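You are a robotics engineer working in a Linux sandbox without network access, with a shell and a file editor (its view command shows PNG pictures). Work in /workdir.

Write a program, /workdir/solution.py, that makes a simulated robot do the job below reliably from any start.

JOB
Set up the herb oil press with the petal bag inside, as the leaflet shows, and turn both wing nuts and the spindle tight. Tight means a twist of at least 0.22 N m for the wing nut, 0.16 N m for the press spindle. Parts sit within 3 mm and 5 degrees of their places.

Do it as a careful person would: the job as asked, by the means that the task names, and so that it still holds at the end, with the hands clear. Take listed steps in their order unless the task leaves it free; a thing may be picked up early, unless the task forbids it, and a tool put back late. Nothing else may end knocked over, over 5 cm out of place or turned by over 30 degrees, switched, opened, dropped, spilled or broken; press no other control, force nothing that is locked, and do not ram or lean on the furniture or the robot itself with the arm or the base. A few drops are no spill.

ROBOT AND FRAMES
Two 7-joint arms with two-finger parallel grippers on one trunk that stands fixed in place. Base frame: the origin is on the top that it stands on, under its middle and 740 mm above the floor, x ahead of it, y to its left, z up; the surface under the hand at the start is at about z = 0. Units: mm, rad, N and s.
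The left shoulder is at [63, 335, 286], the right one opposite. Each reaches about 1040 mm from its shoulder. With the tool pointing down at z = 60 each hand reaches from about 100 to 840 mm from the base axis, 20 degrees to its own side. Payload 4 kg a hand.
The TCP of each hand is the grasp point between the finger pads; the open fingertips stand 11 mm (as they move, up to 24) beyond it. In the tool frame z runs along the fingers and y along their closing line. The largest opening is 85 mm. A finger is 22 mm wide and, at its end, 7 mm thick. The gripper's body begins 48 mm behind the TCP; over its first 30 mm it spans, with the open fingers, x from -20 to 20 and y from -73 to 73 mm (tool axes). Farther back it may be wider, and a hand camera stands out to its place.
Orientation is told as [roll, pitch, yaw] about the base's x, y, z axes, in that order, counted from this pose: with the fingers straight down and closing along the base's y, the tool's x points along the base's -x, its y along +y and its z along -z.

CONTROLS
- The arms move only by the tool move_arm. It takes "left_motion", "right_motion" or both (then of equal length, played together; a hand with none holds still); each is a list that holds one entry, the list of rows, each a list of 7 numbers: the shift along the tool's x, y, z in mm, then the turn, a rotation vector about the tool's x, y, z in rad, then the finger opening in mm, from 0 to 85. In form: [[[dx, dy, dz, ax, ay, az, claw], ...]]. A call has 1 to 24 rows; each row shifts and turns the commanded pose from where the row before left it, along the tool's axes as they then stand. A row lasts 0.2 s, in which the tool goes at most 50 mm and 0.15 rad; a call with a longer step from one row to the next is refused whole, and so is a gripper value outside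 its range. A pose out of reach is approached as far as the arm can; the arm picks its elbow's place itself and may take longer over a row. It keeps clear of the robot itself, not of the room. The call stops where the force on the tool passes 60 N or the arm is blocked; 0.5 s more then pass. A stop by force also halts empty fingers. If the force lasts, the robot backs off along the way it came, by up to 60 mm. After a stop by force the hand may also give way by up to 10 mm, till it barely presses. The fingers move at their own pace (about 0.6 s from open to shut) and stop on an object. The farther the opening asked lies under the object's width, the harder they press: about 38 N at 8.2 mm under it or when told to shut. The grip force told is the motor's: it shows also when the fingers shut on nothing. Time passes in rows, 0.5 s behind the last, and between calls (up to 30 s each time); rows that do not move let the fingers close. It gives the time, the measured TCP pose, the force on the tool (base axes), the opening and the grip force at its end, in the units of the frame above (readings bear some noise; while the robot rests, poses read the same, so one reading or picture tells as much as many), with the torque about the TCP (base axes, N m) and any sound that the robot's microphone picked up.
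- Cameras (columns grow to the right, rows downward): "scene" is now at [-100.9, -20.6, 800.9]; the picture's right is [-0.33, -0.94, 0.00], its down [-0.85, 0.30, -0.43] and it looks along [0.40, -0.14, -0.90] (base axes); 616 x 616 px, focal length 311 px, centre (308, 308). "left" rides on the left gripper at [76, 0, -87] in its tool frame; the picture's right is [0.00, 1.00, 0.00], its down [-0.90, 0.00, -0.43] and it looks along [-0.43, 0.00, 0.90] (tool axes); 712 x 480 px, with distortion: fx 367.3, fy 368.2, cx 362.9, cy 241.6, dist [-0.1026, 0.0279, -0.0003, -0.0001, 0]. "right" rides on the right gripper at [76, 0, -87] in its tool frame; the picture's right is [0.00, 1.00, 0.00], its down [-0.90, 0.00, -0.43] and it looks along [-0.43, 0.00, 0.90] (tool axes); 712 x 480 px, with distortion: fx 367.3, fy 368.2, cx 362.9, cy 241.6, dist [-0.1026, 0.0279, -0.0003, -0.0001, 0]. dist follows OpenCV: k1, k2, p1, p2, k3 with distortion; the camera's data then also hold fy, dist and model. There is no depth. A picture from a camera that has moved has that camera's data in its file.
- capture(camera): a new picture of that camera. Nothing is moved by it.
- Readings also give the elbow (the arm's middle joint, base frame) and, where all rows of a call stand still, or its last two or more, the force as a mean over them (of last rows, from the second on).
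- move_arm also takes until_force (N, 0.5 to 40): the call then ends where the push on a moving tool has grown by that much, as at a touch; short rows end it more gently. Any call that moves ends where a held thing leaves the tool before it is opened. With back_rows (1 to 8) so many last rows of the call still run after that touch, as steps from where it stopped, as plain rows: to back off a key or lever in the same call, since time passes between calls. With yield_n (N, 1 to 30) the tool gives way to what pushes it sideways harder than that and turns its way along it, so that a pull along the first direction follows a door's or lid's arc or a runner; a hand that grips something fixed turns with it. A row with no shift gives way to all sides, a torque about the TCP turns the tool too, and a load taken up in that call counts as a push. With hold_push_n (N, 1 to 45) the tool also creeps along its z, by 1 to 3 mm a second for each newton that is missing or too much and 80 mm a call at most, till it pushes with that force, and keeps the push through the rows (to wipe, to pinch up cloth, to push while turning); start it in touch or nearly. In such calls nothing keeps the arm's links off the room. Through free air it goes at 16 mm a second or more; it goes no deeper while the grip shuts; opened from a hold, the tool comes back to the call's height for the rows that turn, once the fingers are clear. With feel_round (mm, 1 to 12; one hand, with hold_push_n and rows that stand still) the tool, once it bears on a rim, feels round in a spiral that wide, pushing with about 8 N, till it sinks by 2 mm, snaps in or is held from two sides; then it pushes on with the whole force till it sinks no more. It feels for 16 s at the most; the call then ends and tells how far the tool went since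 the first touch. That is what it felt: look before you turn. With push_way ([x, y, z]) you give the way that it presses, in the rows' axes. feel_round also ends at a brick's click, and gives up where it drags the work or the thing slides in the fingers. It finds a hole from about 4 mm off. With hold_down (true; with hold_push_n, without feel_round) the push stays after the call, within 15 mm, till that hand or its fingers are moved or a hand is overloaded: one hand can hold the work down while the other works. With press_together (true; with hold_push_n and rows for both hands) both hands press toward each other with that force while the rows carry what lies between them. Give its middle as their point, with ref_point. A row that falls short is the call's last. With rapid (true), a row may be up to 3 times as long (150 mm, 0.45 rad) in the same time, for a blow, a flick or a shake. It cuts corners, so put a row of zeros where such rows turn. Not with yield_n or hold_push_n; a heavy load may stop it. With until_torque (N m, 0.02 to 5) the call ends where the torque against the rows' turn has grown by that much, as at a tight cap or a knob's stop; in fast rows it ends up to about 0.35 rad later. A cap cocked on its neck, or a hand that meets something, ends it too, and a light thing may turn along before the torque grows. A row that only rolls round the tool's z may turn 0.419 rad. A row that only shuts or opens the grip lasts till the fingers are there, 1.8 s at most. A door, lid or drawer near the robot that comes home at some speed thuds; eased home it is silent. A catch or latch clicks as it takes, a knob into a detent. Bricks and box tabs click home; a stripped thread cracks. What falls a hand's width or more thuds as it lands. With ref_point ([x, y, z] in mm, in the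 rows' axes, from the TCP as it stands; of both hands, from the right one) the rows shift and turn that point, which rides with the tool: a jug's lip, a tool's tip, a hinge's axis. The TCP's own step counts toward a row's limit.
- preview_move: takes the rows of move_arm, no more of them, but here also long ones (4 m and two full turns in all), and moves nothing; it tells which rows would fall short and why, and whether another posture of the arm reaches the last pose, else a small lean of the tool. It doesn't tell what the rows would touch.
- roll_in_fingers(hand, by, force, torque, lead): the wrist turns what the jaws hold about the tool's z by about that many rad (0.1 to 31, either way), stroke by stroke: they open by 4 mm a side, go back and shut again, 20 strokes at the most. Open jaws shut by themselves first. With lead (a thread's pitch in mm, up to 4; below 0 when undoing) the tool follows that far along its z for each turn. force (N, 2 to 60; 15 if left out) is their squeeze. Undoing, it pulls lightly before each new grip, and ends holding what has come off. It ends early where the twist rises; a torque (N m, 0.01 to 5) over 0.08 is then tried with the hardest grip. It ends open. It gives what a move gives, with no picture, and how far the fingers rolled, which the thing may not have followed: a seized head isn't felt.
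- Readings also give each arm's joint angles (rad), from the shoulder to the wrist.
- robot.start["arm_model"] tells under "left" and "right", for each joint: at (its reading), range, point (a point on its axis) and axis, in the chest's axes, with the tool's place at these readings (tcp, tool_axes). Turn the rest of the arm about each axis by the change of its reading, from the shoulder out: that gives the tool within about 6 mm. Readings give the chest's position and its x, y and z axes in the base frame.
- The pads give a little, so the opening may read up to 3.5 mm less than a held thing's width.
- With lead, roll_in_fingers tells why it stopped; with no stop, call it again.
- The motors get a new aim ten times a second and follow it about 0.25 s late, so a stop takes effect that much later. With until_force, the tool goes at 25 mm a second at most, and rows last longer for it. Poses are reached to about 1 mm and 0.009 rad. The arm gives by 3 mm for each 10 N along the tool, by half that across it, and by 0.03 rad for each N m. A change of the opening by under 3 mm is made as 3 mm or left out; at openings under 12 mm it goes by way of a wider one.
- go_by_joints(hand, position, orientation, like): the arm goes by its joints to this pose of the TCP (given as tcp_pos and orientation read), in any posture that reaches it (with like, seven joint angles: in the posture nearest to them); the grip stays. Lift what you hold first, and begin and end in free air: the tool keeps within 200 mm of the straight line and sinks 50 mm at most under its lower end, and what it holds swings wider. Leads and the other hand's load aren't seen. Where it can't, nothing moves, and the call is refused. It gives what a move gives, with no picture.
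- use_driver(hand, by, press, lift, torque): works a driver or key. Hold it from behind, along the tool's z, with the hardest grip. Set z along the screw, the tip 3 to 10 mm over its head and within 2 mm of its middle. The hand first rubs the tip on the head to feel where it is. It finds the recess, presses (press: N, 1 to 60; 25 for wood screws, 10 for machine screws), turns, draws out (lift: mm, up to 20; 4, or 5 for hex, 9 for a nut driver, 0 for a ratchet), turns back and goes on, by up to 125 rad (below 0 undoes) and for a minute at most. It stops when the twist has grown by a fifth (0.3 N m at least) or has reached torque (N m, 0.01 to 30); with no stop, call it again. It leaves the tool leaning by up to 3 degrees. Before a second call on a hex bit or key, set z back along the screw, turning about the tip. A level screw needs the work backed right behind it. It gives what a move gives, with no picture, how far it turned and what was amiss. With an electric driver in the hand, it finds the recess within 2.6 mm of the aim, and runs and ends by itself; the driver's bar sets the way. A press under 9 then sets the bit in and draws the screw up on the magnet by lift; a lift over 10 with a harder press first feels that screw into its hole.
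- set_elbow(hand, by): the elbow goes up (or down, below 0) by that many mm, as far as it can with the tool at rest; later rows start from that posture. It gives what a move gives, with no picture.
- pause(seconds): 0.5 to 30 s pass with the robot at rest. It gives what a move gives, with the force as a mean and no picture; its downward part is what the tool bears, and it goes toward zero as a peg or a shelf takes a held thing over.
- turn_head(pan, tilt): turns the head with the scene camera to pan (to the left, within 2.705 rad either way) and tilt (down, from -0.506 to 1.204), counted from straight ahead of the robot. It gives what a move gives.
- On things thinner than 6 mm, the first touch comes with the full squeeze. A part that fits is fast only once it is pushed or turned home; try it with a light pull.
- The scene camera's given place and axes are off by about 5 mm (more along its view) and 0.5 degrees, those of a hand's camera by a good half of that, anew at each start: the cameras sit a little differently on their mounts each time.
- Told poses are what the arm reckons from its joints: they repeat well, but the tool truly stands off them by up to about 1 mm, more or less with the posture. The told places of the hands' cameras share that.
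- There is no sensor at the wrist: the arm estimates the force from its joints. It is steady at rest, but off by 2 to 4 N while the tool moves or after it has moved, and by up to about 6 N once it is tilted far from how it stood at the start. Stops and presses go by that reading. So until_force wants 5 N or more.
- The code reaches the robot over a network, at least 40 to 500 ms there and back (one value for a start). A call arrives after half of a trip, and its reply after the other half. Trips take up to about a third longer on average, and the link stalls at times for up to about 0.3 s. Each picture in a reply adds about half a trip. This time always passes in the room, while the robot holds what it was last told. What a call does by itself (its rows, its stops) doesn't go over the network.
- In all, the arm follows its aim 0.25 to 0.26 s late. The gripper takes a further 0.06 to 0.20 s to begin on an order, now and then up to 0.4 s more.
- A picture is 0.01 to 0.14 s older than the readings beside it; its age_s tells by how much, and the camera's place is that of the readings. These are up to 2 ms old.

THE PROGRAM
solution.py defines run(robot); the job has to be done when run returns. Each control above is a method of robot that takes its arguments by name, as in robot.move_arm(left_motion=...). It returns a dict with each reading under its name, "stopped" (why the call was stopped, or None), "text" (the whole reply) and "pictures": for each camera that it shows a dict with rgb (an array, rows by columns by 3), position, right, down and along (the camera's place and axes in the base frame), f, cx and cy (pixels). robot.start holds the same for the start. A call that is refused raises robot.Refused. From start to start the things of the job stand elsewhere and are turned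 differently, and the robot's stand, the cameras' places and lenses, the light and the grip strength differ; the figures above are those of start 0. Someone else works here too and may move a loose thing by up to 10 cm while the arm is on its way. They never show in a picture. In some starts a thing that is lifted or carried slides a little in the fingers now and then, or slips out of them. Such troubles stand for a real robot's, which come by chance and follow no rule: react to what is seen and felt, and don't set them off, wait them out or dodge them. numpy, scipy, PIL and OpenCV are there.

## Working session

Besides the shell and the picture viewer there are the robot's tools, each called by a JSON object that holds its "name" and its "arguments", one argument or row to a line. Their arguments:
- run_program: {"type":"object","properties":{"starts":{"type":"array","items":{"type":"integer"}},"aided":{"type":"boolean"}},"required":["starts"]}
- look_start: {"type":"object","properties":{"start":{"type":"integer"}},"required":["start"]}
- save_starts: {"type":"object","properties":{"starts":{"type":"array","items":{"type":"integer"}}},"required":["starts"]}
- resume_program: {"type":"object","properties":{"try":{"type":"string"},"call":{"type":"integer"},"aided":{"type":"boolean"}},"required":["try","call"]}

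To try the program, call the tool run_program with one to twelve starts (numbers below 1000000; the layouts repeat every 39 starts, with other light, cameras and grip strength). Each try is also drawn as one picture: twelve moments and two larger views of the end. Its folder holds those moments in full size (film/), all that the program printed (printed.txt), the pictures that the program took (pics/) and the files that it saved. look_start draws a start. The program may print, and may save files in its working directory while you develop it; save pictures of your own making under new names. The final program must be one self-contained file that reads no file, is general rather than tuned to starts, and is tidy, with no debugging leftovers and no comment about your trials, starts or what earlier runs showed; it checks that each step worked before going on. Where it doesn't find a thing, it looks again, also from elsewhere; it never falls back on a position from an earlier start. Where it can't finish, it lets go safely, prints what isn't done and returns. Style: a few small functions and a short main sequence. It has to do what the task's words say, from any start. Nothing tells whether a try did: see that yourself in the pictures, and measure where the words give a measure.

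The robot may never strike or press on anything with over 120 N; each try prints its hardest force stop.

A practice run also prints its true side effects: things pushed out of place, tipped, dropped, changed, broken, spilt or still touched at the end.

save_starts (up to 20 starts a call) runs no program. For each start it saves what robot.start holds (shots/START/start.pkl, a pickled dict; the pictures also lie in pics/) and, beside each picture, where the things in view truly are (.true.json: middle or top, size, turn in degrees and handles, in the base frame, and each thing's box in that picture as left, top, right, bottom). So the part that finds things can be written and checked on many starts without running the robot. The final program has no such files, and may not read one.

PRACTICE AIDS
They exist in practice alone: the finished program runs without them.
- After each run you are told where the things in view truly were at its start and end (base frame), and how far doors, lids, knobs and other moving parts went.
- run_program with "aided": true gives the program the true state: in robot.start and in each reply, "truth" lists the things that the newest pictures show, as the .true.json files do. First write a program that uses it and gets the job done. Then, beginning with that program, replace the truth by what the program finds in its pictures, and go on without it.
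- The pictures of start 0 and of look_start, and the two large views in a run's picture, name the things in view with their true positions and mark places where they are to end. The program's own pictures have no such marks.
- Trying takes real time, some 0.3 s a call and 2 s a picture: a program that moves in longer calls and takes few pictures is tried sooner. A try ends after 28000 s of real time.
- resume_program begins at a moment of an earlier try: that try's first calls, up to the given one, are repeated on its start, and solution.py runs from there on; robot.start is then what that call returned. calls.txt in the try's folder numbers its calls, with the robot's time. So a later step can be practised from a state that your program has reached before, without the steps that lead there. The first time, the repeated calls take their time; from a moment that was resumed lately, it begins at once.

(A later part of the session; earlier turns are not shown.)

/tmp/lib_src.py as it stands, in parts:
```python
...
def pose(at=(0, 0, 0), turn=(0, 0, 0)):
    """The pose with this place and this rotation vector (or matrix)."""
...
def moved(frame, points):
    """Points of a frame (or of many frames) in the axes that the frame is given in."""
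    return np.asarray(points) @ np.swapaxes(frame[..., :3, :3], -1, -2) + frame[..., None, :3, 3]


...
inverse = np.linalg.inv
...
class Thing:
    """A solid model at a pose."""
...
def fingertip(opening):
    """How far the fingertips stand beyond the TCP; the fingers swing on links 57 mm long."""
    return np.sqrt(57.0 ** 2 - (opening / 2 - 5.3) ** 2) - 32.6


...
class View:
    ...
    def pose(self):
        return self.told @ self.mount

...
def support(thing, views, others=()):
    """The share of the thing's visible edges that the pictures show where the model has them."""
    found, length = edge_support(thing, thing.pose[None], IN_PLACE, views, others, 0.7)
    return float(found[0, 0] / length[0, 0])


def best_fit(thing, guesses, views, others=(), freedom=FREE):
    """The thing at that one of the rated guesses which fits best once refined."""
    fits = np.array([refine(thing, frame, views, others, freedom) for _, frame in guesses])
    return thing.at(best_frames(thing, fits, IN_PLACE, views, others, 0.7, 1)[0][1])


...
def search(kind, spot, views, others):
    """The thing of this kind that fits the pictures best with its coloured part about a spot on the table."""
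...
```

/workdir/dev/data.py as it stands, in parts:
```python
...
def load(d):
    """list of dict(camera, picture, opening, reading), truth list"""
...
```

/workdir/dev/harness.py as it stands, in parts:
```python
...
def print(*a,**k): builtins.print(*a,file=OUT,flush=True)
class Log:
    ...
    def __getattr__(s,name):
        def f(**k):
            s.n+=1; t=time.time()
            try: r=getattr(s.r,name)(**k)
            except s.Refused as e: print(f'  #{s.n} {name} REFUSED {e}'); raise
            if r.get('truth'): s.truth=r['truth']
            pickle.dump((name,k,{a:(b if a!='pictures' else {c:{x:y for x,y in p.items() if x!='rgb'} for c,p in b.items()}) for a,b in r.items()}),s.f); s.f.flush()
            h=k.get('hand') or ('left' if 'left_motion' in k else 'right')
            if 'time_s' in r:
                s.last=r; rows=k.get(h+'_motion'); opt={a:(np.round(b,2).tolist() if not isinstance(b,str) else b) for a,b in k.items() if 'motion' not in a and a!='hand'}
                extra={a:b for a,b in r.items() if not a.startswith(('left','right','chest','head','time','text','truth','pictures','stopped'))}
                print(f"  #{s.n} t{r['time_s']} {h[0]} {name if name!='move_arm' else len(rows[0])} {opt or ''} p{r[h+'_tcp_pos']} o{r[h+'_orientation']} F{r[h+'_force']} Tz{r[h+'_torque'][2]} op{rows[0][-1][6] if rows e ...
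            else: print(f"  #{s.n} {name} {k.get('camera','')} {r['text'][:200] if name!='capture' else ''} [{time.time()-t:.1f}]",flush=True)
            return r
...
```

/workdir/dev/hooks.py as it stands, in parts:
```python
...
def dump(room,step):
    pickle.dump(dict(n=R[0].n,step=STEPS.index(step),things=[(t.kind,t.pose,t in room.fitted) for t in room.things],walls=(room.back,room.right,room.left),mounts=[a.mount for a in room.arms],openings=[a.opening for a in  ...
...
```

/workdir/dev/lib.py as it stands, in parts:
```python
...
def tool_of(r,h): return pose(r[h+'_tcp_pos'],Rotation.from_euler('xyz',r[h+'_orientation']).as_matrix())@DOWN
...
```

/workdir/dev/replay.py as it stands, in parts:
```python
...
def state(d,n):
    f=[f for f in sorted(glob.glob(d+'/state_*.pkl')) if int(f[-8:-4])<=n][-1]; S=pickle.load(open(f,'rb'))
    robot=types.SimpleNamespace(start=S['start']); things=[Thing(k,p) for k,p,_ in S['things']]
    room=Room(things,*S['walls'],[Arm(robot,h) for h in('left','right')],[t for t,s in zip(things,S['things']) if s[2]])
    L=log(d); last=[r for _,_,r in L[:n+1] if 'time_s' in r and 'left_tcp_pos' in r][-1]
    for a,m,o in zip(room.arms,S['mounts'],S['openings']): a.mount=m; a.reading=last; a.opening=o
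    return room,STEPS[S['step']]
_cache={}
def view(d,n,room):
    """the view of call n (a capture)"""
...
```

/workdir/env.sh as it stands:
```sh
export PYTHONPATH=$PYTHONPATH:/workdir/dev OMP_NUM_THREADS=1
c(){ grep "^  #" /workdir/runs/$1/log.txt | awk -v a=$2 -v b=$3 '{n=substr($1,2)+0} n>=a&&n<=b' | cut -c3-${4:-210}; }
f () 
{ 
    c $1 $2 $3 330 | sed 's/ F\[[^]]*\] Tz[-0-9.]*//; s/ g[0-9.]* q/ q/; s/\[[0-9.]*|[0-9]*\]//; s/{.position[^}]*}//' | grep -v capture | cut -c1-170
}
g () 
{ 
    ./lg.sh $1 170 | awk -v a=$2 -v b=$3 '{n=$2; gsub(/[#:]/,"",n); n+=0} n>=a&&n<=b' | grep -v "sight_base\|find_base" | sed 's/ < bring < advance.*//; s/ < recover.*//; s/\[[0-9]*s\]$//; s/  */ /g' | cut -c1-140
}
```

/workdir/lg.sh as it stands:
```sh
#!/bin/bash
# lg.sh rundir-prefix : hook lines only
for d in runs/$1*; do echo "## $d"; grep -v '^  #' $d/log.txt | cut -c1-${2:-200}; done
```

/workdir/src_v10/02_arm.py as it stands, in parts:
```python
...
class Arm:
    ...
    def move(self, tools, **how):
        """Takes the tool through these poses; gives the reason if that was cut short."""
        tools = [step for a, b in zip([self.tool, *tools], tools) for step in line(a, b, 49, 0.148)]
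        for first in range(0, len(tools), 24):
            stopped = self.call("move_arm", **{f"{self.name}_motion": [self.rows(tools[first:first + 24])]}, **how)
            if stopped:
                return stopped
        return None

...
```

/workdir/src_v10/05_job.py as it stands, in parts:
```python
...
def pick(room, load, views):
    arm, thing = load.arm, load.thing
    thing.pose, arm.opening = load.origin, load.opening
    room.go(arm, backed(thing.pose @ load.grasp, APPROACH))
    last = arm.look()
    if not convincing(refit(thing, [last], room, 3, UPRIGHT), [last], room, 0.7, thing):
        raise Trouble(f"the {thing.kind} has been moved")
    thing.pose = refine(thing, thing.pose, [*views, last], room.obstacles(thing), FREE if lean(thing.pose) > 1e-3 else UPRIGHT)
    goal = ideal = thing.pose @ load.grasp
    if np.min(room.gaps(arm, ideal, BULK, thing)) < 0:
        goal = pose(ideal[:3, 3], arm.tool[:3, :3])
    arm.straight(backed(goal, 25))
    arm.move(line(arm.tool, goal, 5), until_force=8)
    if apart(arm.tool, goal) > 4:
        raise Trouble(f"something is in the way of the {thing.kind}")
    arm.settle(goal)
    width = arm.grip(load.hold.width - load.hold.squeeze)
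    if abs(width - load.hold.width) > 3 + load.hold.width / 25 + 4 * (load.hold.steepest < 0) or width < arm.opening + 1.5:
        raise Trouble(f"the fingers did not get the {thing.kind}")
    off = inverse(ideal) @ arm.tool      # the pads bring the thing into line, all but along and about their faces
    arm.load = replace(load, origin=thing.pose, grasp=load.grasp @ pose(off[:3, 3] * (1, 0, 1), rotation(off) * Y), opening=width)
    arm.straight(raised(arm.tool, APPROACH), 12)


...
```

```bash
cd /workdir; . ./env.sh; cat > /tmp/n2.py <<'E'
from replay import *
import re,os
rows=[]
for d in sorted(glob.glob('/workdir/runs/03[0-9]*')):
    L=log(d); txt=[l for l in open(d+'/log.txt') if not l.startswith('  #')]
    for n,(name,k,r) in enumerate(L):
        if name!='move_arm': continue
        h='left' if 'left_motion' in k else 'right'; m=k[h+'_motion'][0]
        if abs(m[-1][6]-31.5)<0.01 and len(m)==1 and L[n-1][0]=='move_arm' and L[n-1][1].get(h+'_motion',[[[0]*7]])[0][-1][6]>45:
            c=[i for i in range(n) if L[i][0]=='capture'][-1]; T0=tool_of(L[n-1][2],h); T=tool_of(r,h)
            t=min([t for t in L[c][2]['truth'] if 'nut' in t['name']],key=lambda t:np.linalg.norm(t['centre']-T[:3,3]))
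            ev=[l for l in txt if re.search(r'#(\d+)',l) and n<=int(re.search(r'#(\d+)',l)[1])<n+40 and l.startswith(('TROUBLE','lower'))]
            o=ev[0] if ev else ''; out='ok' if o.startswith('lower') else 'MISS' if 'did not get the' in o else 'LOST' if 'left the tool' in o or 'slipped' in o else 'TILT' if 'tilted' in o else o[12:30]
            g=t['centre'][2]-9; tips=moved(T0,[(x,y*20.75,fingertip(41.5)) for y in(-1,1) for x in(-11,11)])[:,2].reshape(2,2).min(1)-g
            loc=(np.array(t['centre'])-T0[:3,3])@T0[:3,:3]-(0,0,fingertip(41.5))
            yaw=(np.degrees(np.arctan2(T0[1,1],T0[0,1]))-t['yaw']+90)%180-90
            rows.append((out,f"{d[-11:]:11s} {n:4d} pitch {np.degrees(np.arcsin(abs(T0[2,0]))):2.0f} roll {np.degrees(np.arcsin(abs(T0[2,1]))):2.0f} tips {tips.min():4.1f} {tips.max():4.1f} loc {loc.round(0)} yaw {yaw:3.0f} op {r[h+'_opening']:.1f} rise {T[2,3]-T0[2,3]:4.1f} tilt{t['tilt']}"))
for o,s in sorted(rows): print(o,s.replace('start',''))
E
python3 /tmp/n2.py
```

```text
: move_arm was ref 030_59  299 pitch 39 roll  1 tips -0.1  0.8 loc [ 1. -0. -3.] yaw  -0 op 41.5 rise  0.0 tilt90
: move_arm was ref 030_59  346 pitch 38 roll  1 tips -1.1 -0.3 loc [ 1. -0. -4.] yaw  -0 op 42.0 rise  0.8 tilt90
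LOST 032_42  334 pitch 42 roll  1 tips  2.3  2.9 loc [0. 0. 1.] yaw  -1 op 33.9 rise  3.3 tilt90
LOST 033_48  334 pitch 38 roll  0 tips -0.3  0.0 loc [-0. -1. -3.] yaw  -0 op 41.5 rise  0.6 tilt90
LOST 034_48  143 pitch 53 roll  1 tips -1.3 -0.3 loc [ 0.  1. -1.] yaw  -3 op 41.5 rise  1.5 tilt90
LOST 036_68  291 pitch 45 roll  1 tips  1.1  1.6 loc [ 0.  1. -0.] yaw  -0 op 42.2 rise  0.1 tilt90
LOST 036_68  355 pitch  1 roll  5 tips -1.9  1.9 loc [ 6. -0. -9.] yaw  -1 op 34.4 rise  3.5 tilt90
LOST 036_68  559 pitch 50 roll  7 tips  2.4  7.3 loc [-5. -2.  1.] yaw  -1 op 42.5 rise -0.2 tilt90
LOST 036_87  344 pitch 46 roll  0 tips -0.2  0.2 loc [ 1.  2. -3.] yaw  -2 op 41.8 rise  0.1 tilt90
LOST 036_87  402 pitch 22 roll  0 tips  1.1  1.4 loc [-1. -1. -4.] yaw  -1 op 42.1 rise  0.2 tilt121
MISS 030_50  328 pitch  0 roll  0 tips  4.1  4.2 loc [ 1. -1. -5.] yaw  -0 op 32.7 rise  3.3 tilt90
MISS 030_50  488 pitch  7 roll  0 tips  3.8  3.9 loc [ 1. -1. -4.] yaw   1 op 33.3 rise  2.4 tilt90
MISS 030_65  700 pitch  8 roll 16 tips -5.2  6.2 loc [ 3.  1. -7.] yaw   1 op 31.2 rise -0.1 tilt90
MISS 030_72  216 pitch  0 roll  2 tips  4.5  5.8 loc [ 4.  1. -4.] yaw  -0 op 32.8 rise  2.0 tilt90
MISS 030_72  359 pitch  9 roll  7 tips  3.7  9.1 loc [ 5.  0. -2.] yaw  -0 op 32.8 rise  3.2 tilt90
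MISS 032_44  232 pitch 32 roll  4 tips -1.4  1.3 loc [-1. -1. -3.] yaw  -1 op 31.5 rise  2.5 tilt90
MISS 032_98  306 pitch 31 roll  0 tips  2.2  2.3 loc [-3.  0.  0.] yaw  -0 op 31.7 rise  2.4 tilt90
MISS 033_51  327 pitch 36 roll  8 tips -0.1  5.8 loc [-1. -1.  1.] yaw  12 op 31.6 rise  0.5 tilt66
MISS 033_57  369 pitch 30 roll  8 tips  2.5  8.0 loc [ 1. -1.  2.] yaw  -1 op 32.8 rise  3.4 tilt90
MISS 033_57  419 pitch  1 roll  7 tips  4.7 10.0 loc [-4. -1. -2.] yaw  -0 op 31.6 rise  3.0 tilt90
MISS 033_57  495 pitch 46 roll  4 tips -0.9  1.8 loc [ 3. -0. -4.] yaw  -1 op 31.6 rise  1.4 tilt90
MISS 036_64  450 pitch 46 roll  6 tips -0.8  3.3 loc [-1. -1.  1.] yaw  -1 op 32.0 rise  1.4 tilt90
MISS 036_77  346 pitch 52 roll  5 tips -0.8  2.9 loc [ 1. -0.  2.] yaw  -0 op 32.7 rise  1.3 tilt90
MISS 036_77  396 pitch 44 roll  2 tips  0.7  2.4 loc [0. 0. 1.] yaw   0 op 31.2 rise  0.3 tilt90
MISS 036_77  467 pitch 40 roll  0 tips -0.0  0.3 loc [-3.  0.  0.] yaw  -1 op 31.9 rise  2.0 tilt90
TILT 034_48   70 pitch 25 roll  8 tips  2.4  8.0 loc [-0. -1.  1.] yaw   2 op 42.5 rise -0.1 tilt90
ok 030_46  227 pitch 30 roll  0 tips -0.2  0.1 loc [-2.  1. -3.] yaw   1 op 42.0 rise  0.0 tilt90
ok 030_46  311 pitch 37 roll 14 tips -2.6  7.6 loc [ 3.  1. -2.] yaw   1 op 42.0 rise -0.1 tilt90
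ok 030_50  391 pitch 30 roll  0 tips -0.3 -0.1 loc [ 0.  1. -5.] yaw   0 op 42.0 rise  0.6 tilt90
ok 030_50  584 pitch 45 roll  1 tips  0.0  0.4 loc [ 1. -0. -3.] yaw   0 op 41.7 rise  0.1 tilt90
ok 030_56  368 pitch 46 roll  0 tips  1.5  1.8 loc [ 2.  0. -1.] yaw  -2 op 42.0 rise -1.2 tilt90
ok 030_56  392 pitch  8 roll  0 tips  3.3  3.3 loc [-0. -0. -4.] yaw  -1 op 42.0 rise -0.1 tilt0
ok 030_56  442 pitch  8 roll  0 tips  3.4  3.7 loc [-0.  0. -4.] yaw  -0 op 42.0 rise -0.5 tilt0
ok 030_56  494 pitch  8 roll  0 tips  2.6  2.7 loc [ 0. -1. -5.] yaw  -0 op 42.0 rise  0.0 tilt0
ok 030_59  394 pitch  1 roll  0 tips  2.5  2.7 loc [-1. -1. -6.] yaw  -0 op 41.2 rise  0.1 tilt90
ok 030_59  414 pitch 45 roll  0 tips  0.1  0.2 loc [ 3. -1. -4.] yaw  -0 op 41.5 rise -0.1 tilt90
ok 030_59  493 pitch  7 roll  7 tips  2.1  7.0 loc [ 6.  1. -4.] yaw   0 op 42.0 rise -0.2 tilt90
ok 030_59  514 pitch 46 roll  2 tips -1.9 -0.7 loc [ 1. -0. -5.] yaw   0 op 42.0 rise  1.3 tilt90
ok 030_65  500 pitch 38 roll  1 tips  1.8  2.2 loc [ 3. -0. -3.] yaw  -0 op 42.0 rise -0.2 tilt90
ok 030_69  493 pitch 45 roll  2 tips  0.2  1.5 loc [ 1. -1. -2.] yaw  -1 op 41.6 rise  0.0 tilt90
ok 030_72  260 pitch 29 roll  9 tips  1.4  7.9 loc [ 3. -1. -1.] yaw  -0 op 42.4 rise -0.1 tilt90
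ok 030_72  423 pitch 45 roll  0 tips -0.0  0.1 loc [ 1. -0. -3.] yaw   1 op 41.6 rise  0.4 tilt90
ok 032_39  304 pitch 37 roll  0 tips  0.6  0.9 loc [-2.  1. -1.] yaw  -0 op 41.6 rise  0.0 tilt90
ok 032_40  527 pitch 47 roll  0 tips  1.6  1.8 loc [ 3. -0. -2.] yaw  -0 op 42.0 rise -0.1 tilt90
ok 032_41  340 pitch 31 roll  2 tips -0.5  0.6 loc [-2. -1. -3.] yaw  -1 op 41.2 rise  0.6 tilt90
ok 032_42  312 pitch  2 roll  3 tips  5.1  7.6 loc [ 5.  0. -2.] yaw  -0 op 42.0 rise  0.0 tilt81
ok 032_42  394 pitch 36 roll  1 tips -0.1  0.2 loc [ 0.  1. -3.] yaw   1 op 41.6 rise  0.4 tilt90
ok 032_44  280 pitch 38 roll  1 tips  0.3  0.9 loc [ 1. -0. -3.] yaw  -0 op 42.1 rise  0.3 tilt90
ok 032_44  424 pitch 31 roll  1 tips  0.2  0.9 loc [-1. -1. -3.] yaw  -1 op 42.1 rise  0.3 tilt90
ok 032_45  305 pitch 46 roll  0 tips  0.6  0.7 loc [-3. -1.  2.] yaw   1 op 42.0 rise -0.2 tilt90
ok 032_45  399 pitch  0 roll 10 tips  2.8  9.7 loc [ 4. -0. -3.] yaw  -0 op 42.0 rise  0.1 tilt90
ok 032_45  432 pitch 46 roll  1 tips -0.4  0.4 loc [-1. -1. -1.] yaw  -0 op 42.0 rise  0.8 tilt90
ok 032_86  436 pitch 43 roll  6 tips  1.6  5.7 loc [-4. -1. -1.] yaw   0 op 42.4 rise -0.1 tilt90
ok 032_98  356 pitch 45 roll  8 tips  1.2  6.8 loc [3. 0. 1.] yaw   0 op 42.5 rise -0.1 tilt90
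ok 032_98  469 pitch  8 roll  3 tips  1.2  3.3 loc [ 3. -0. -6.] yaw   1 op 41.9 rise -0.1 tilt90
ok 032_98  498 pitch 45 roll  0 tips  0.5  0.7 loc [-2.  0. -3.] yaw  -1 op 41.9 rise -0.3 tilt90
ok 033_49  501 pitch 45 roll  0 tips  0.8  0.9 loc [-1.  0.  0.] yaw  -0 op 42.1 rise -0.1 tilt90
ok 033_51  384 pitch 35 roll  7 tips  1.1  6.2 loc [-2. -0. -0.] yaw  -0 op 42.4 rise  0.5 tilt90
ok 033_52  242 pitch 39 roll  0 tips  1.7  2.0 loc [ 3. -0. -3.] yaw  -1 op 41.5 rise -0.1 tilt90
ok 033_52  329 pitch 30 roll  1 tips -0.9 -0.3 loc [-2.  1. -4.] yaw   1 op 41.2 rise  1.0 tilt90
ok 033_53  241 pitch 32 roll  0 tips  1.1  1.3 loc [ 2. -1. -4.] yaw   1 op 42.0 rise  0.3 tilt90
ok 033_53  339 pitch 31 roll  0 tips  0.2  0.3 loc [-1. -1. -3.] yaw  -0 op 42.0 rise  0.4 tilt90
ok 033_55  360 pitch 38 roll  8 tips  1.4  7.1 loc [1. 1. 2.] yaw   1 op 42.4 rise -0.1 tilt90
ok 033_57  544 pitch 38 roll  1 tips -0.1  0.3 loc [-1.  0. -2.] yaw  -1 op 41.6 rise  0.0 tilt90
ok 033_60  335 pitch  9 roll  0 tips  4.8  4.9 loc [-3.  2. -3.] yaw   1 op 42.2 rise  0.9 tilt82
ok 033_60  355 pitch 40 roll  0 tips  0.3  0.4 loc [ 1.  0. -3.] yaw   0 op 42.2 rise  0.1 tilt90
ok 036_63  363 pitch 38 roll  0 tips  1.7  1.8 loc [ 3.  1. -3.] yaw   1 op 41.0 rise  0.1 tilt90
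ok 036_64  521 pitch 46 roll  1 tips  1.1  1.7 loc [ 1. -1. -0.] yaw  -1 op 41.7 rise  0.0 tilt90
ok 036_70  306 pitch 45 roll  8 tips  1.3  6.9 loc [ 7.  1. -2.] yaw   0 op 42.2 rise  0.0 tilt90
ok 036_71  331 pitch  1 roll  9 tips  3.9 10.2 loc [ 4.  0. -2.] yaw   0 op 42.0 rise -0.1 tilt90
ok 036_71  360 pitch 45 roll  3 tips -1.7  0.2 loc [ 0.  0. -3.] yaw   1 op 41.2 rise  1.5 tilt90
ok 036_73  400 pitch 46 roll  1 tips  0.5  1.0 loc [-0. -0. -0.] yaw   0 op 42.0 rise  0.9 tilt90
ok 036_75  328 pitch 30 roll  7 tips  1.6  6.9 loc [ 4.  1. -1.] yaw  -1 op 42.5 rise -0.1 tilt90
ok 036_76  314 pitch 46 roll  3 tips -1.3  0.9 loc [-0. -1. -2.] yaw  -1 op 42.0 rise  1.6 tilt90
ok 036_76  460 pitch  0 roll  1 tips  0.7  1.2 loc [-5.  1. -8.] yaw  -1 op 41.1 rise  0.1 tilt90
ok 036_76  485 pitch 46 roll  0 tips  1.6  1.8 loc [-3.  1. -2.] yaw   0 op 41.6 rise  0.0 tilt90
ok 036_77  322 pitch  8 roll  1 tips -0.5 -0.1 loc [-4.  0. -7.] yaw   1 op 41.0 rise  0.8 tilt90
ok 036_77  518 pitch 40 roll  0 tips -0.4 -0.1 loc [-1.  0. -2.] yaw   1 op 42.2 rise  1.0 tilt90
ok 036_87  463 pitch 45 roll  6 tips  2.9  7.5 loc [ 5. -0.  1.] yaw   0 op 42.1 rise -0.1 tilt90
ok 036_90  430 pitch 28 roll 18 tips -0.8 12.3 loc [3. 0. 1.] yaw   7 op 42.0 rise  0.8 tilt66
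ok 32_104  374 pitch 37 roll  7 tips  1.8  7.1 loc [3. 1. 1.] yaw  -1 op 41.9 rise -0.3 tilt90
ok 32_104  503 pitch  2 roll  3 tips -0.0  1.8 loc [-1.  1. -8.] yaw  -1 op 41.9 rise  0.4 tilt90
ok 32_104  522 pitch 45 roll  0 tips  1.3  1.3 loc [ 0. -0.  0.] yaw   0 op 41.9 rise  0.0 tilt90
ok 32_111  250 pitch  2 roll  9 tips  0.8  7.2 loc [-4. -1. -5.] yaw   0 op 41.9 rise -0.4 tilt90
ok 32_111  274 pitch 45 roll  1 tips  0.8  1.5 loc [ 1.  1. -2.] yaw   0 op 41.6 rise  0.1 tilt90
ok 32_111  366 pitch 10 roll  8 tips  2.7  8.3 loc [ 7.  1. -3.] yaw   1 op 42.4 rise  0.4 tilt90
ok 32_111  392 pitch 45 roll  1 tips -0.3  0.6 loc [ 3.  0. -4.] yaw   0 op 41.6 rise  0.4 tilt90
```

```bash
cd /workdir; . ./env.sh; cat > /tmp/n3.py <<'E'
from replay import *
import re,os
rows=[]
for d in sorted(glob.glob('/workdir/runs/03[02-9]*')):
    L=log(d); txt=[l for l in open(d+'/log.txt') if not l.startswith('  #')]
    for n,(name,k,r) in enumerate(L):
        if name!='move_arm': continue
        h='left' if 'left_motion' in k else 'right'; m=k[h+'_motion'][0]
        if abs(m[-1][6]-31.5)<0.01 and len(m)==1 and L[n-1][0]=='move_arm' and L[n-1][1].get(h+'_motion',[[[0]*7]])[0][-1][6]>45:
            cs=[i for i in range(n) if L[i][0]=='capture'][-3:]; c=cs[-1]; T0=tool_of(L[n-1][2],h); T=tool_of(r,h)
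            t=min([t for t in L[c][2]['truth'] if 'nut' in t['name']],key=lambda t:np.linalg.norm(t['centre']-T[:3,3]))
            if t['tilt']!=90: continue
            ev=[l for l in txt if re.search(r'#(\d+)',l) and n<=int(re.search(r'#(\d+)',l)[1])<n+40 and l.startswith(('TROUBLE','lower'))]
            o=ev[0] if ev else ''; out='ok' if o.startswith('lower') else 'MISS' if 'did not get the' in o else 'LOST' if 'left the tool' in o or 'slipped' in o else 'TILT' if 'tilted' in o else 'ok'
            try:
                room,step=state(d,n); V=[view(d,i,room) for i in cs]
            except Exception as e: continue
            nut=Thing('nut',pose())
            cands=np.array([pose(t['centre'],np.radians(t['yaw']+f)*Z)@pose(turn=s*0.3*Y)@pose(turn=np.pi/2*X)@pose(-nut.centre) for f in(0,180) for s in(-1,1)])
            fit=best_fit(nut,[(0,f) for f in cands],V)
            rows.append(dict(out=out,name=f'{d[-11:]}#{n}'.replace('start',''),T0=T0,T=T,t=t,fit=fit.pose,sup=support(fit,V),op=r[h+'_opening'],F=L[n-1][2][h+'_force'],F1=r[h+'_force'],file=(d,c)))
    _cache.clear() if '_cache' in dir() else 0
pickle.dump(rows,open('/tmp/wing.pkl','wb')); print(len(rows))
E
time python3 /tmp/n3.py; cat > /tmp/n4.py <<'E'
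from replay import *
rows=pickle.load(open('/tmp/wing.pkl','rb')); nut=Thing('nut',pose()); out=[]
for r in rows:
    F=r['fit']; F=pose(np.array(r['t']['centre'])-moved(F,[nut.centre])[0])@F; T=r['T0']; low=-np.sign(F[2,0]); g=r['t']['centre'][2]-9
    P=lambda side: moved(inverse(T)@F,[(side*20.6,0,9.2),(side*20.6,0,20.6)])-(0,0,fingertip(41.5))
    lo,hi=P(low),P(-low); s=np.linspace(0,1,50)[:,None]
    cov=lambda p: 11.4*np.mean((np.abs((p[0]+s*(p[1]-p[0]))[:,0])<11)&((p[0]+s*(p[1]-p[0]))[:,2]<0))
    stray=np.degrees(np.arcsin(abs(F[:3,1]@T[:3,1]))); tip=moved(T,[(x,np.sign(lo[0,1])*20.75,fingertip(41.5)) for x in(-11,11)])[:,2].min()-g
    out.append(f"{r['out']:4s} {r['name']:11s} p{np.degrees(np.arcsin(abs(T[2,0]))):2.0f} roll{np.degrees(np.arcsin(abs(F[2,0]))):3.0f} stray{stray:3.0f} tip{tip:5.1f} low x{lo[:,0].round(0)} d{(-lo[:,2]).round(0)} cov{cov(lo):3.0f}/{cov(hi):2.0f} y{(lo[0,1]+hi[0,1])/2*np.sign(lo[0,1]):4.1f} op{r['op']:.1f}")
print('\n'.join(sorted(out)).replace('.]',']').replace('. ',' '))
E
python3 /tmp/n4.py
```

```text
79
LOST 032_42#334  p42 roll 14 stray 14 tip  2.9 low x[ -2 -10] d[-6  2] cov  3/11 y-0.0 op33.9
LOST 033_48#334  p38 roll 15 stray 15 tip  0.0 low x[ 2 11] d[-3  4] cov  7/11 y 1.5 op41.5
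LOST 034_48#143  p53 roll 15 stray 17 tip -0.3 low x[ -2 -10] d[-5  3] cov  5/11 y 1.1 op41.5
LOST 036_68#291  p45 roll 15 stray 14 tip  1.1 low x[ 3 11] d[-5  3] cov  5/11 y-0.6 op42.2
LOST 036_68#355  p 1 roll 14 stray 19 tip  1.9 low x[ 8 -4] d[2 2] cov 11/11 y 0.3 op34.4
LOST 036_68#559  p50 roll 15 stray  8 tip  2.4 low x[ -5 -12] d[-5  4] cov  3/10 y-1.6 op42.5
LOST 036_87#344  p46 roll 15 stray 15 tip  0.2 low x[ 4 12] d[-2  6] cov  7/11 y-1.6 op41.8
MISS 030_50#328  p 0 roll 14 stray 14 tip  4.2 low x[-1 11] d[-0 -0] cov  0/11 y 1.1 op32.7
MISS 030_50#488  p 7 roll 16 stray 16 tip  3.8 low x[ 4 -8] d[-1 -3] cov  0/11 y 1.0 op33.3
MISS 030_65#700  p 8 roll 38 stray 22 tip -5.2 low x[ 4 -7] d[-1  0] cov  1/11 y-0.9 op31.2
MISS 030_72#216  p 0 roll 16 stray 18 tip  5.8 low x[ 6 -6] d[-2 -2] cov  0/11 y 1.5 op32.8
MISS 030_72#359  p 9 roll 15 stray  8 tip  3.7 low x[ 7 -4] d[-1 -2] cov  0/11 y-0.4 op32.8
MISS 032_44#232  p32 roll 15 stray 19 tip  1.3 low x[ 0 10] d[-4  2] cov  4/11 y-1.2 op31.5
MISS 032_98#306  p31 roll 15 stray 14 tip  2.2 low x[-2  8] d[-6  0] cov  0/11 y 0.0 op31.7
MISS 033_57#369  p30 roll 17 stray 10 tip  2.5 low x[ 1 11] d[-6  0] cov  0/11 y 0.7 op32.8
MISS 033_57#419  p 1 roll 15 stray  8 tip  4.7 low x[-6  6] d[-1 -1] cov  0/11 y 0.8 op31.6
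MISS 033_57#495  p46 roll 15 stray 18 tip  1.8 low x[ 6 14] d[-2  6] cov  4/11 y 0.2 op31.6
MISS 036_64#450  p46 roll 15 stray 20 tip  3.3 low x[ 3 11] d[-7  1] cov  1/11 y 1.1 op32.0
MISS 036_77#346  p52 roll 12 stray 18 tip  2.9 low x[ -3 -10] d[-8  1] cov  2/11 y 0.3 op32.7
MISS 036_77#396  p44 roll 15 stray 18 tip  2.4 low x[ -2 -11] d[-7  1] cov  2/11 y-0.2 op31.2
MISS 036_77#467  p40 roll 14 stray 14 tip -0.0 low x[-2  7] d[-5  2] cov  3/11 y-0.4 op31.9
TILT 034_48#70   p25 roll 15 stray  7 tip  2.4 low x[-0 10] d[-4  1] cov  3/11 y 1.3 op42.5
ok   030_46#227  p30 roll 15 stray 16 tip  0.1 low x[-1  9] d[-3  3] cov  6/11 y 0.6 op42.0
ok   030_46#311  p37 roll 14 stray  0 tip -2.6 low x[ 2 11] d[1 8] cov 11/11 y-0.7 op42.0
ok   030_50#391  p30 roll 15 stray 15 tip -0.3 low x[ 1 11] d[-1  5] cov  9/11 y-0.8 op42.0
ok   030_50#584  p45 roll 15 stray 16 tip  0.4 low x[ 4 12] d[-3  5] cov  6/11 y-0.4 op41.7
ok   030_56#368  p46 roll 15 stray 14 tip  1.5 low x[ 4 12] d[-4  4] cov  4/11 y-0.2 op42.0
ok   030_59#299  p39 roll 15 stray 14 tip -0.1 low x[ 2 11] d[-2  5] cov  7/11 y-0.2 op41.5
ok   030_59#346  p38 roll 15 stray 14 tip -1.1 low x[ 2 11] d[-1  6] cov 10/11 y-0.4 op42.0
ok   030_59#394  p 1 roll 15 stray 15 tip  2.7 low x[-3  8] d[1 1] cov 11/11 y-0.6 op41.2
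ok   030_59#414  p45 roll 15 stray 15 tip  0.2 low x[ 5 13] d[-1  7] cov  7/11 y-0.7 op41.5
ok   030_59#493  p 7 roll 14 stray  7 tip  2.1 low x[ 4 16] d[1 2] cov  7/ 7 y 0.8 op42.0
ok   030_59#514  p46 roll 15 stray 13 tip -1.9 low x[ 3 11] d[0 8] cov 11/11 y-0.4 op42.0
ok   030_65#500  p38 roll 15 stray 15 tip  1.8 low x[ 4 14] d[-3  4] cov  4/11 y-0.3 op42.0
ok   030_69#493  p45 roll 10 stray 12 tip  1.5 low x[ 3 10] d[-3  5] cov  7/11 y 0.7 op41.6
ok   030_72#260  p29 roll 16 stray  7 tip  1.4 low x[ 3 13] d[-2  4] cov  5/11 y 1.2 op42.4
ok   030_72#423  p45 roll 15 stray 15 tip  0.1 low x[ 4 12] d[-2  6] cov  7/11 y-0.0 op41.6
ok   032_39#304  p37 roll 15 stray 14 tip  0.6 low x[0 9] d[-4  3] cov  4/11 y 1.0 op41.6
ok   032_40#527  p47 roll 15 stray 15 tip  1.6 low x[ 5 13] d[-3  5] cov  4/11 y 0.1 op42.0
ok   032_41#340  p31 roll 13 stray 15 tip  0.6 low x[-1  9] d[-3  3] cov  6/11 y 1.0 op41.2
ok   032_42#394  p36 roll 15 stray 15 tip  0.2 low x[ 2 11] d[-2  5] cov  7/11 y 1.1 op41.6
ok   032_44#280  p38 roll 15 stray 14 tip  0.3 low x[ 2 11] d[-3  4] cov  7/11 y-0.1 op42.1
ok   032_44#424  p31 roll 15 stray 14 tip  0.2 low x[ 0 10] d[-3  3] cov  6/11 y 0.5 op42.1
ok   032_45#305  p46 roll 15 stray 15 tip  0.6 low x[-0  8] d[-7  1] cov  1/11 y-1.0 op42.0
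ok   032_45#399  p 0 roll 18 stray  9 tip  2.8 low x[ 6 -5] d[-0 -0] cov  0/11 y-0.3 op42.0
ok   032_45#432  p46 roll 15 stray 14 tip -0.4 low x[ 1 10] d[-4  4] cov  6/11 y 0.5 op42.0
ok   032_86#436  p43 roll 12 stray  7 tip  1.6 low x[ -4 -12] d[-2  6] cov  6/11 y-0.6 op42.4
ok   032_98#356  p45 roll 15 stray  7 tip  1.2 low x[ 3 11] d[-4  4] cov  5/10 y 0.0 op42.5
ok   032_98#469  p 8 roll 14 stray 11 tip  1.2 low x[ 2 13] d[2 3] cov  9/10 y-0.0 op41.9
ok   032_98#498  p45 roll 13 stray 14 tip  0.7 low x[ -4 -12] d[-2  6] cov  7/11 y-0.1 op41.9
ok   033_49#501  p45 roll 15 stray 15 tip  0.8 low x[1 9] d[-6  2] cov  4/11 y-0.5 op42.1
ok   033_51#384  p35 roll 15 stray  8 tip  1.1 low x[ -2 -11] d[-3  4] cov  5/11 y 0.1 op42.4
ok   033_52#242  p39 roll 15 stray 14 tip  1.7 low x[ 4 13] d[-3  4] cov  4/11 y-0.2 op41.5
ok   033_52#329  p30 roll 15 stray 16 tip -0.3 low x[-1  9] d[-2  4] cov  7/11 y 1.3 op41.2
ok   033_53#241  p32 roll 15 stray 15 tip  1.3 low x[ 3 13] d[-2  4] cov  5/11 y-1.0 op42.0
ok   033_53#339  p31 roll 11 stray 11 tip  0.2 low x[-1  9] d[-2  4] cov  8/11 y-1.3 op42.0
ok   033_55#360  p38 roll 15 stray  8 tip  1.4 low x[ 1 10] d[-5  2] cov  3/10 y-0.6 op42.4
ok   033_57#544  p38 roll 15 stray 14 tip -0.1 low x[0 9] d[-4  3] cov  6/11 y 0.3 op41.6
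ok   033_60#355  p40 roll 16 stray 16 tip  0.4 low x[ 3 12] d[-3  4] cov  6/11 y-0.4 op42.2
ok   036_63#363  p38 roll 16 stray 16 tip  1.8 low x[ 5 14] d[-3  4] cov  3/11 y 0.7 op41.0
ok   036_64#521  p46 roll 15 stray 15 tip  1.7 low x[ 3 11] d[-5  3] cov  4/11 y 1.0 op41.7
ok   036_70#306  p45 roll 15 stray  7 tip  1.3 low x[ 7 15] d[-1  7] cov  4/11 y-0.9 op42.2
ok   036_71#331  p 1 roll 15 stray  7 tip  3.9 low x[ 5 -6] d[-0 -0] cov  0/11 y-0.1 op42.0
ok   036_71#360  p45 roll 14 stray 17 tip  0.2 low x[ 3 11] d[-3  5] cov  7/11 y 0.3 op41.2
ok   036_73#400  p46 roll 15 stray 14 tip  0.5 low x[ 2 10] d[-5  4] cov  5/11 y 0.0 op42.0
ok   036_75#328  p30 roll 15 stray  7 tip  1.6 low x[ 4 14] d[-2  4] cov  5/11 y-0.6 op42.5
ok   036_76#314  p46 roll 15 stray 12 tip -1.3 low x[ 1 10] d[-3  5] cov  7/11 y-0.6 op42.0
ok   036_76#460  p 0 roll 16 stray 16 tip  1.2 low x[-7  5] d[2 2] cov 11/11 y-1.2 op41.1
ok   036_76#485  p46 roll 15 stray 16 tip  1.8 low x[ -5 -13] d[-4  4] cov  3/11 y 1.1 op41.6
ok   036_77#322  p 8 roll 13 stray 13 tip -0.5 low x[-5  6] d[3 4] cov 11/11 y 0.3 op41.0
ok   036_77#518  p40 roll 15 stray 15 tip -0.4 low x[ 1 10] d[-3  4] cov  6/11 y-0.0 op42.2
ok   036_87#463  p45 roll 15 stray  8 tip  2.9 low x[ 5 13] d[-5  3] cov  1/11 y 0.4 op42.1
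ok   32_104#374  p37 roll 15 stray  8 tip  1.8 low x[ 3 12] d[-4  3] cov  4/11 y 0.7 op41.9
ok   32_104#503  p 2 roll 16 stray 13 tip -0.0 low x[-3  8] d[3 3] cov 11/11 y-1.0 op41.9
ok   32_104#522  p45 roll 14 stray 14 tip  1.3 low x[ -2 -10] d[-5  3] cov  4/11 y-0.1 op41.9
ok   32_111#250  p 2 roll 13 stray  5 tip  0.8 low x[-6  5] d[3 3] cov 11/11 y-0.9 op41.9
ok   32_111#274  p45 roll 15 stray 14 tip  0.8 low x[ 4 12] d[-4  5] cov  5/11 y 0.7 op41.6
ok   32_111#366  p10 roll 15 stray  7 tip  2.7 low x[ 9 -2] d[ 1 -1] cov  5/11 y-0.6 op42.4
ok   32_111#392  p45 roll 15 stray 16 tip  0.6 low x[ 5 13] d[-1  7] cov  6/11 y 0.2 op41.6
real	0m42.860s
user	0m41.492s
sys	0m0.701s
```

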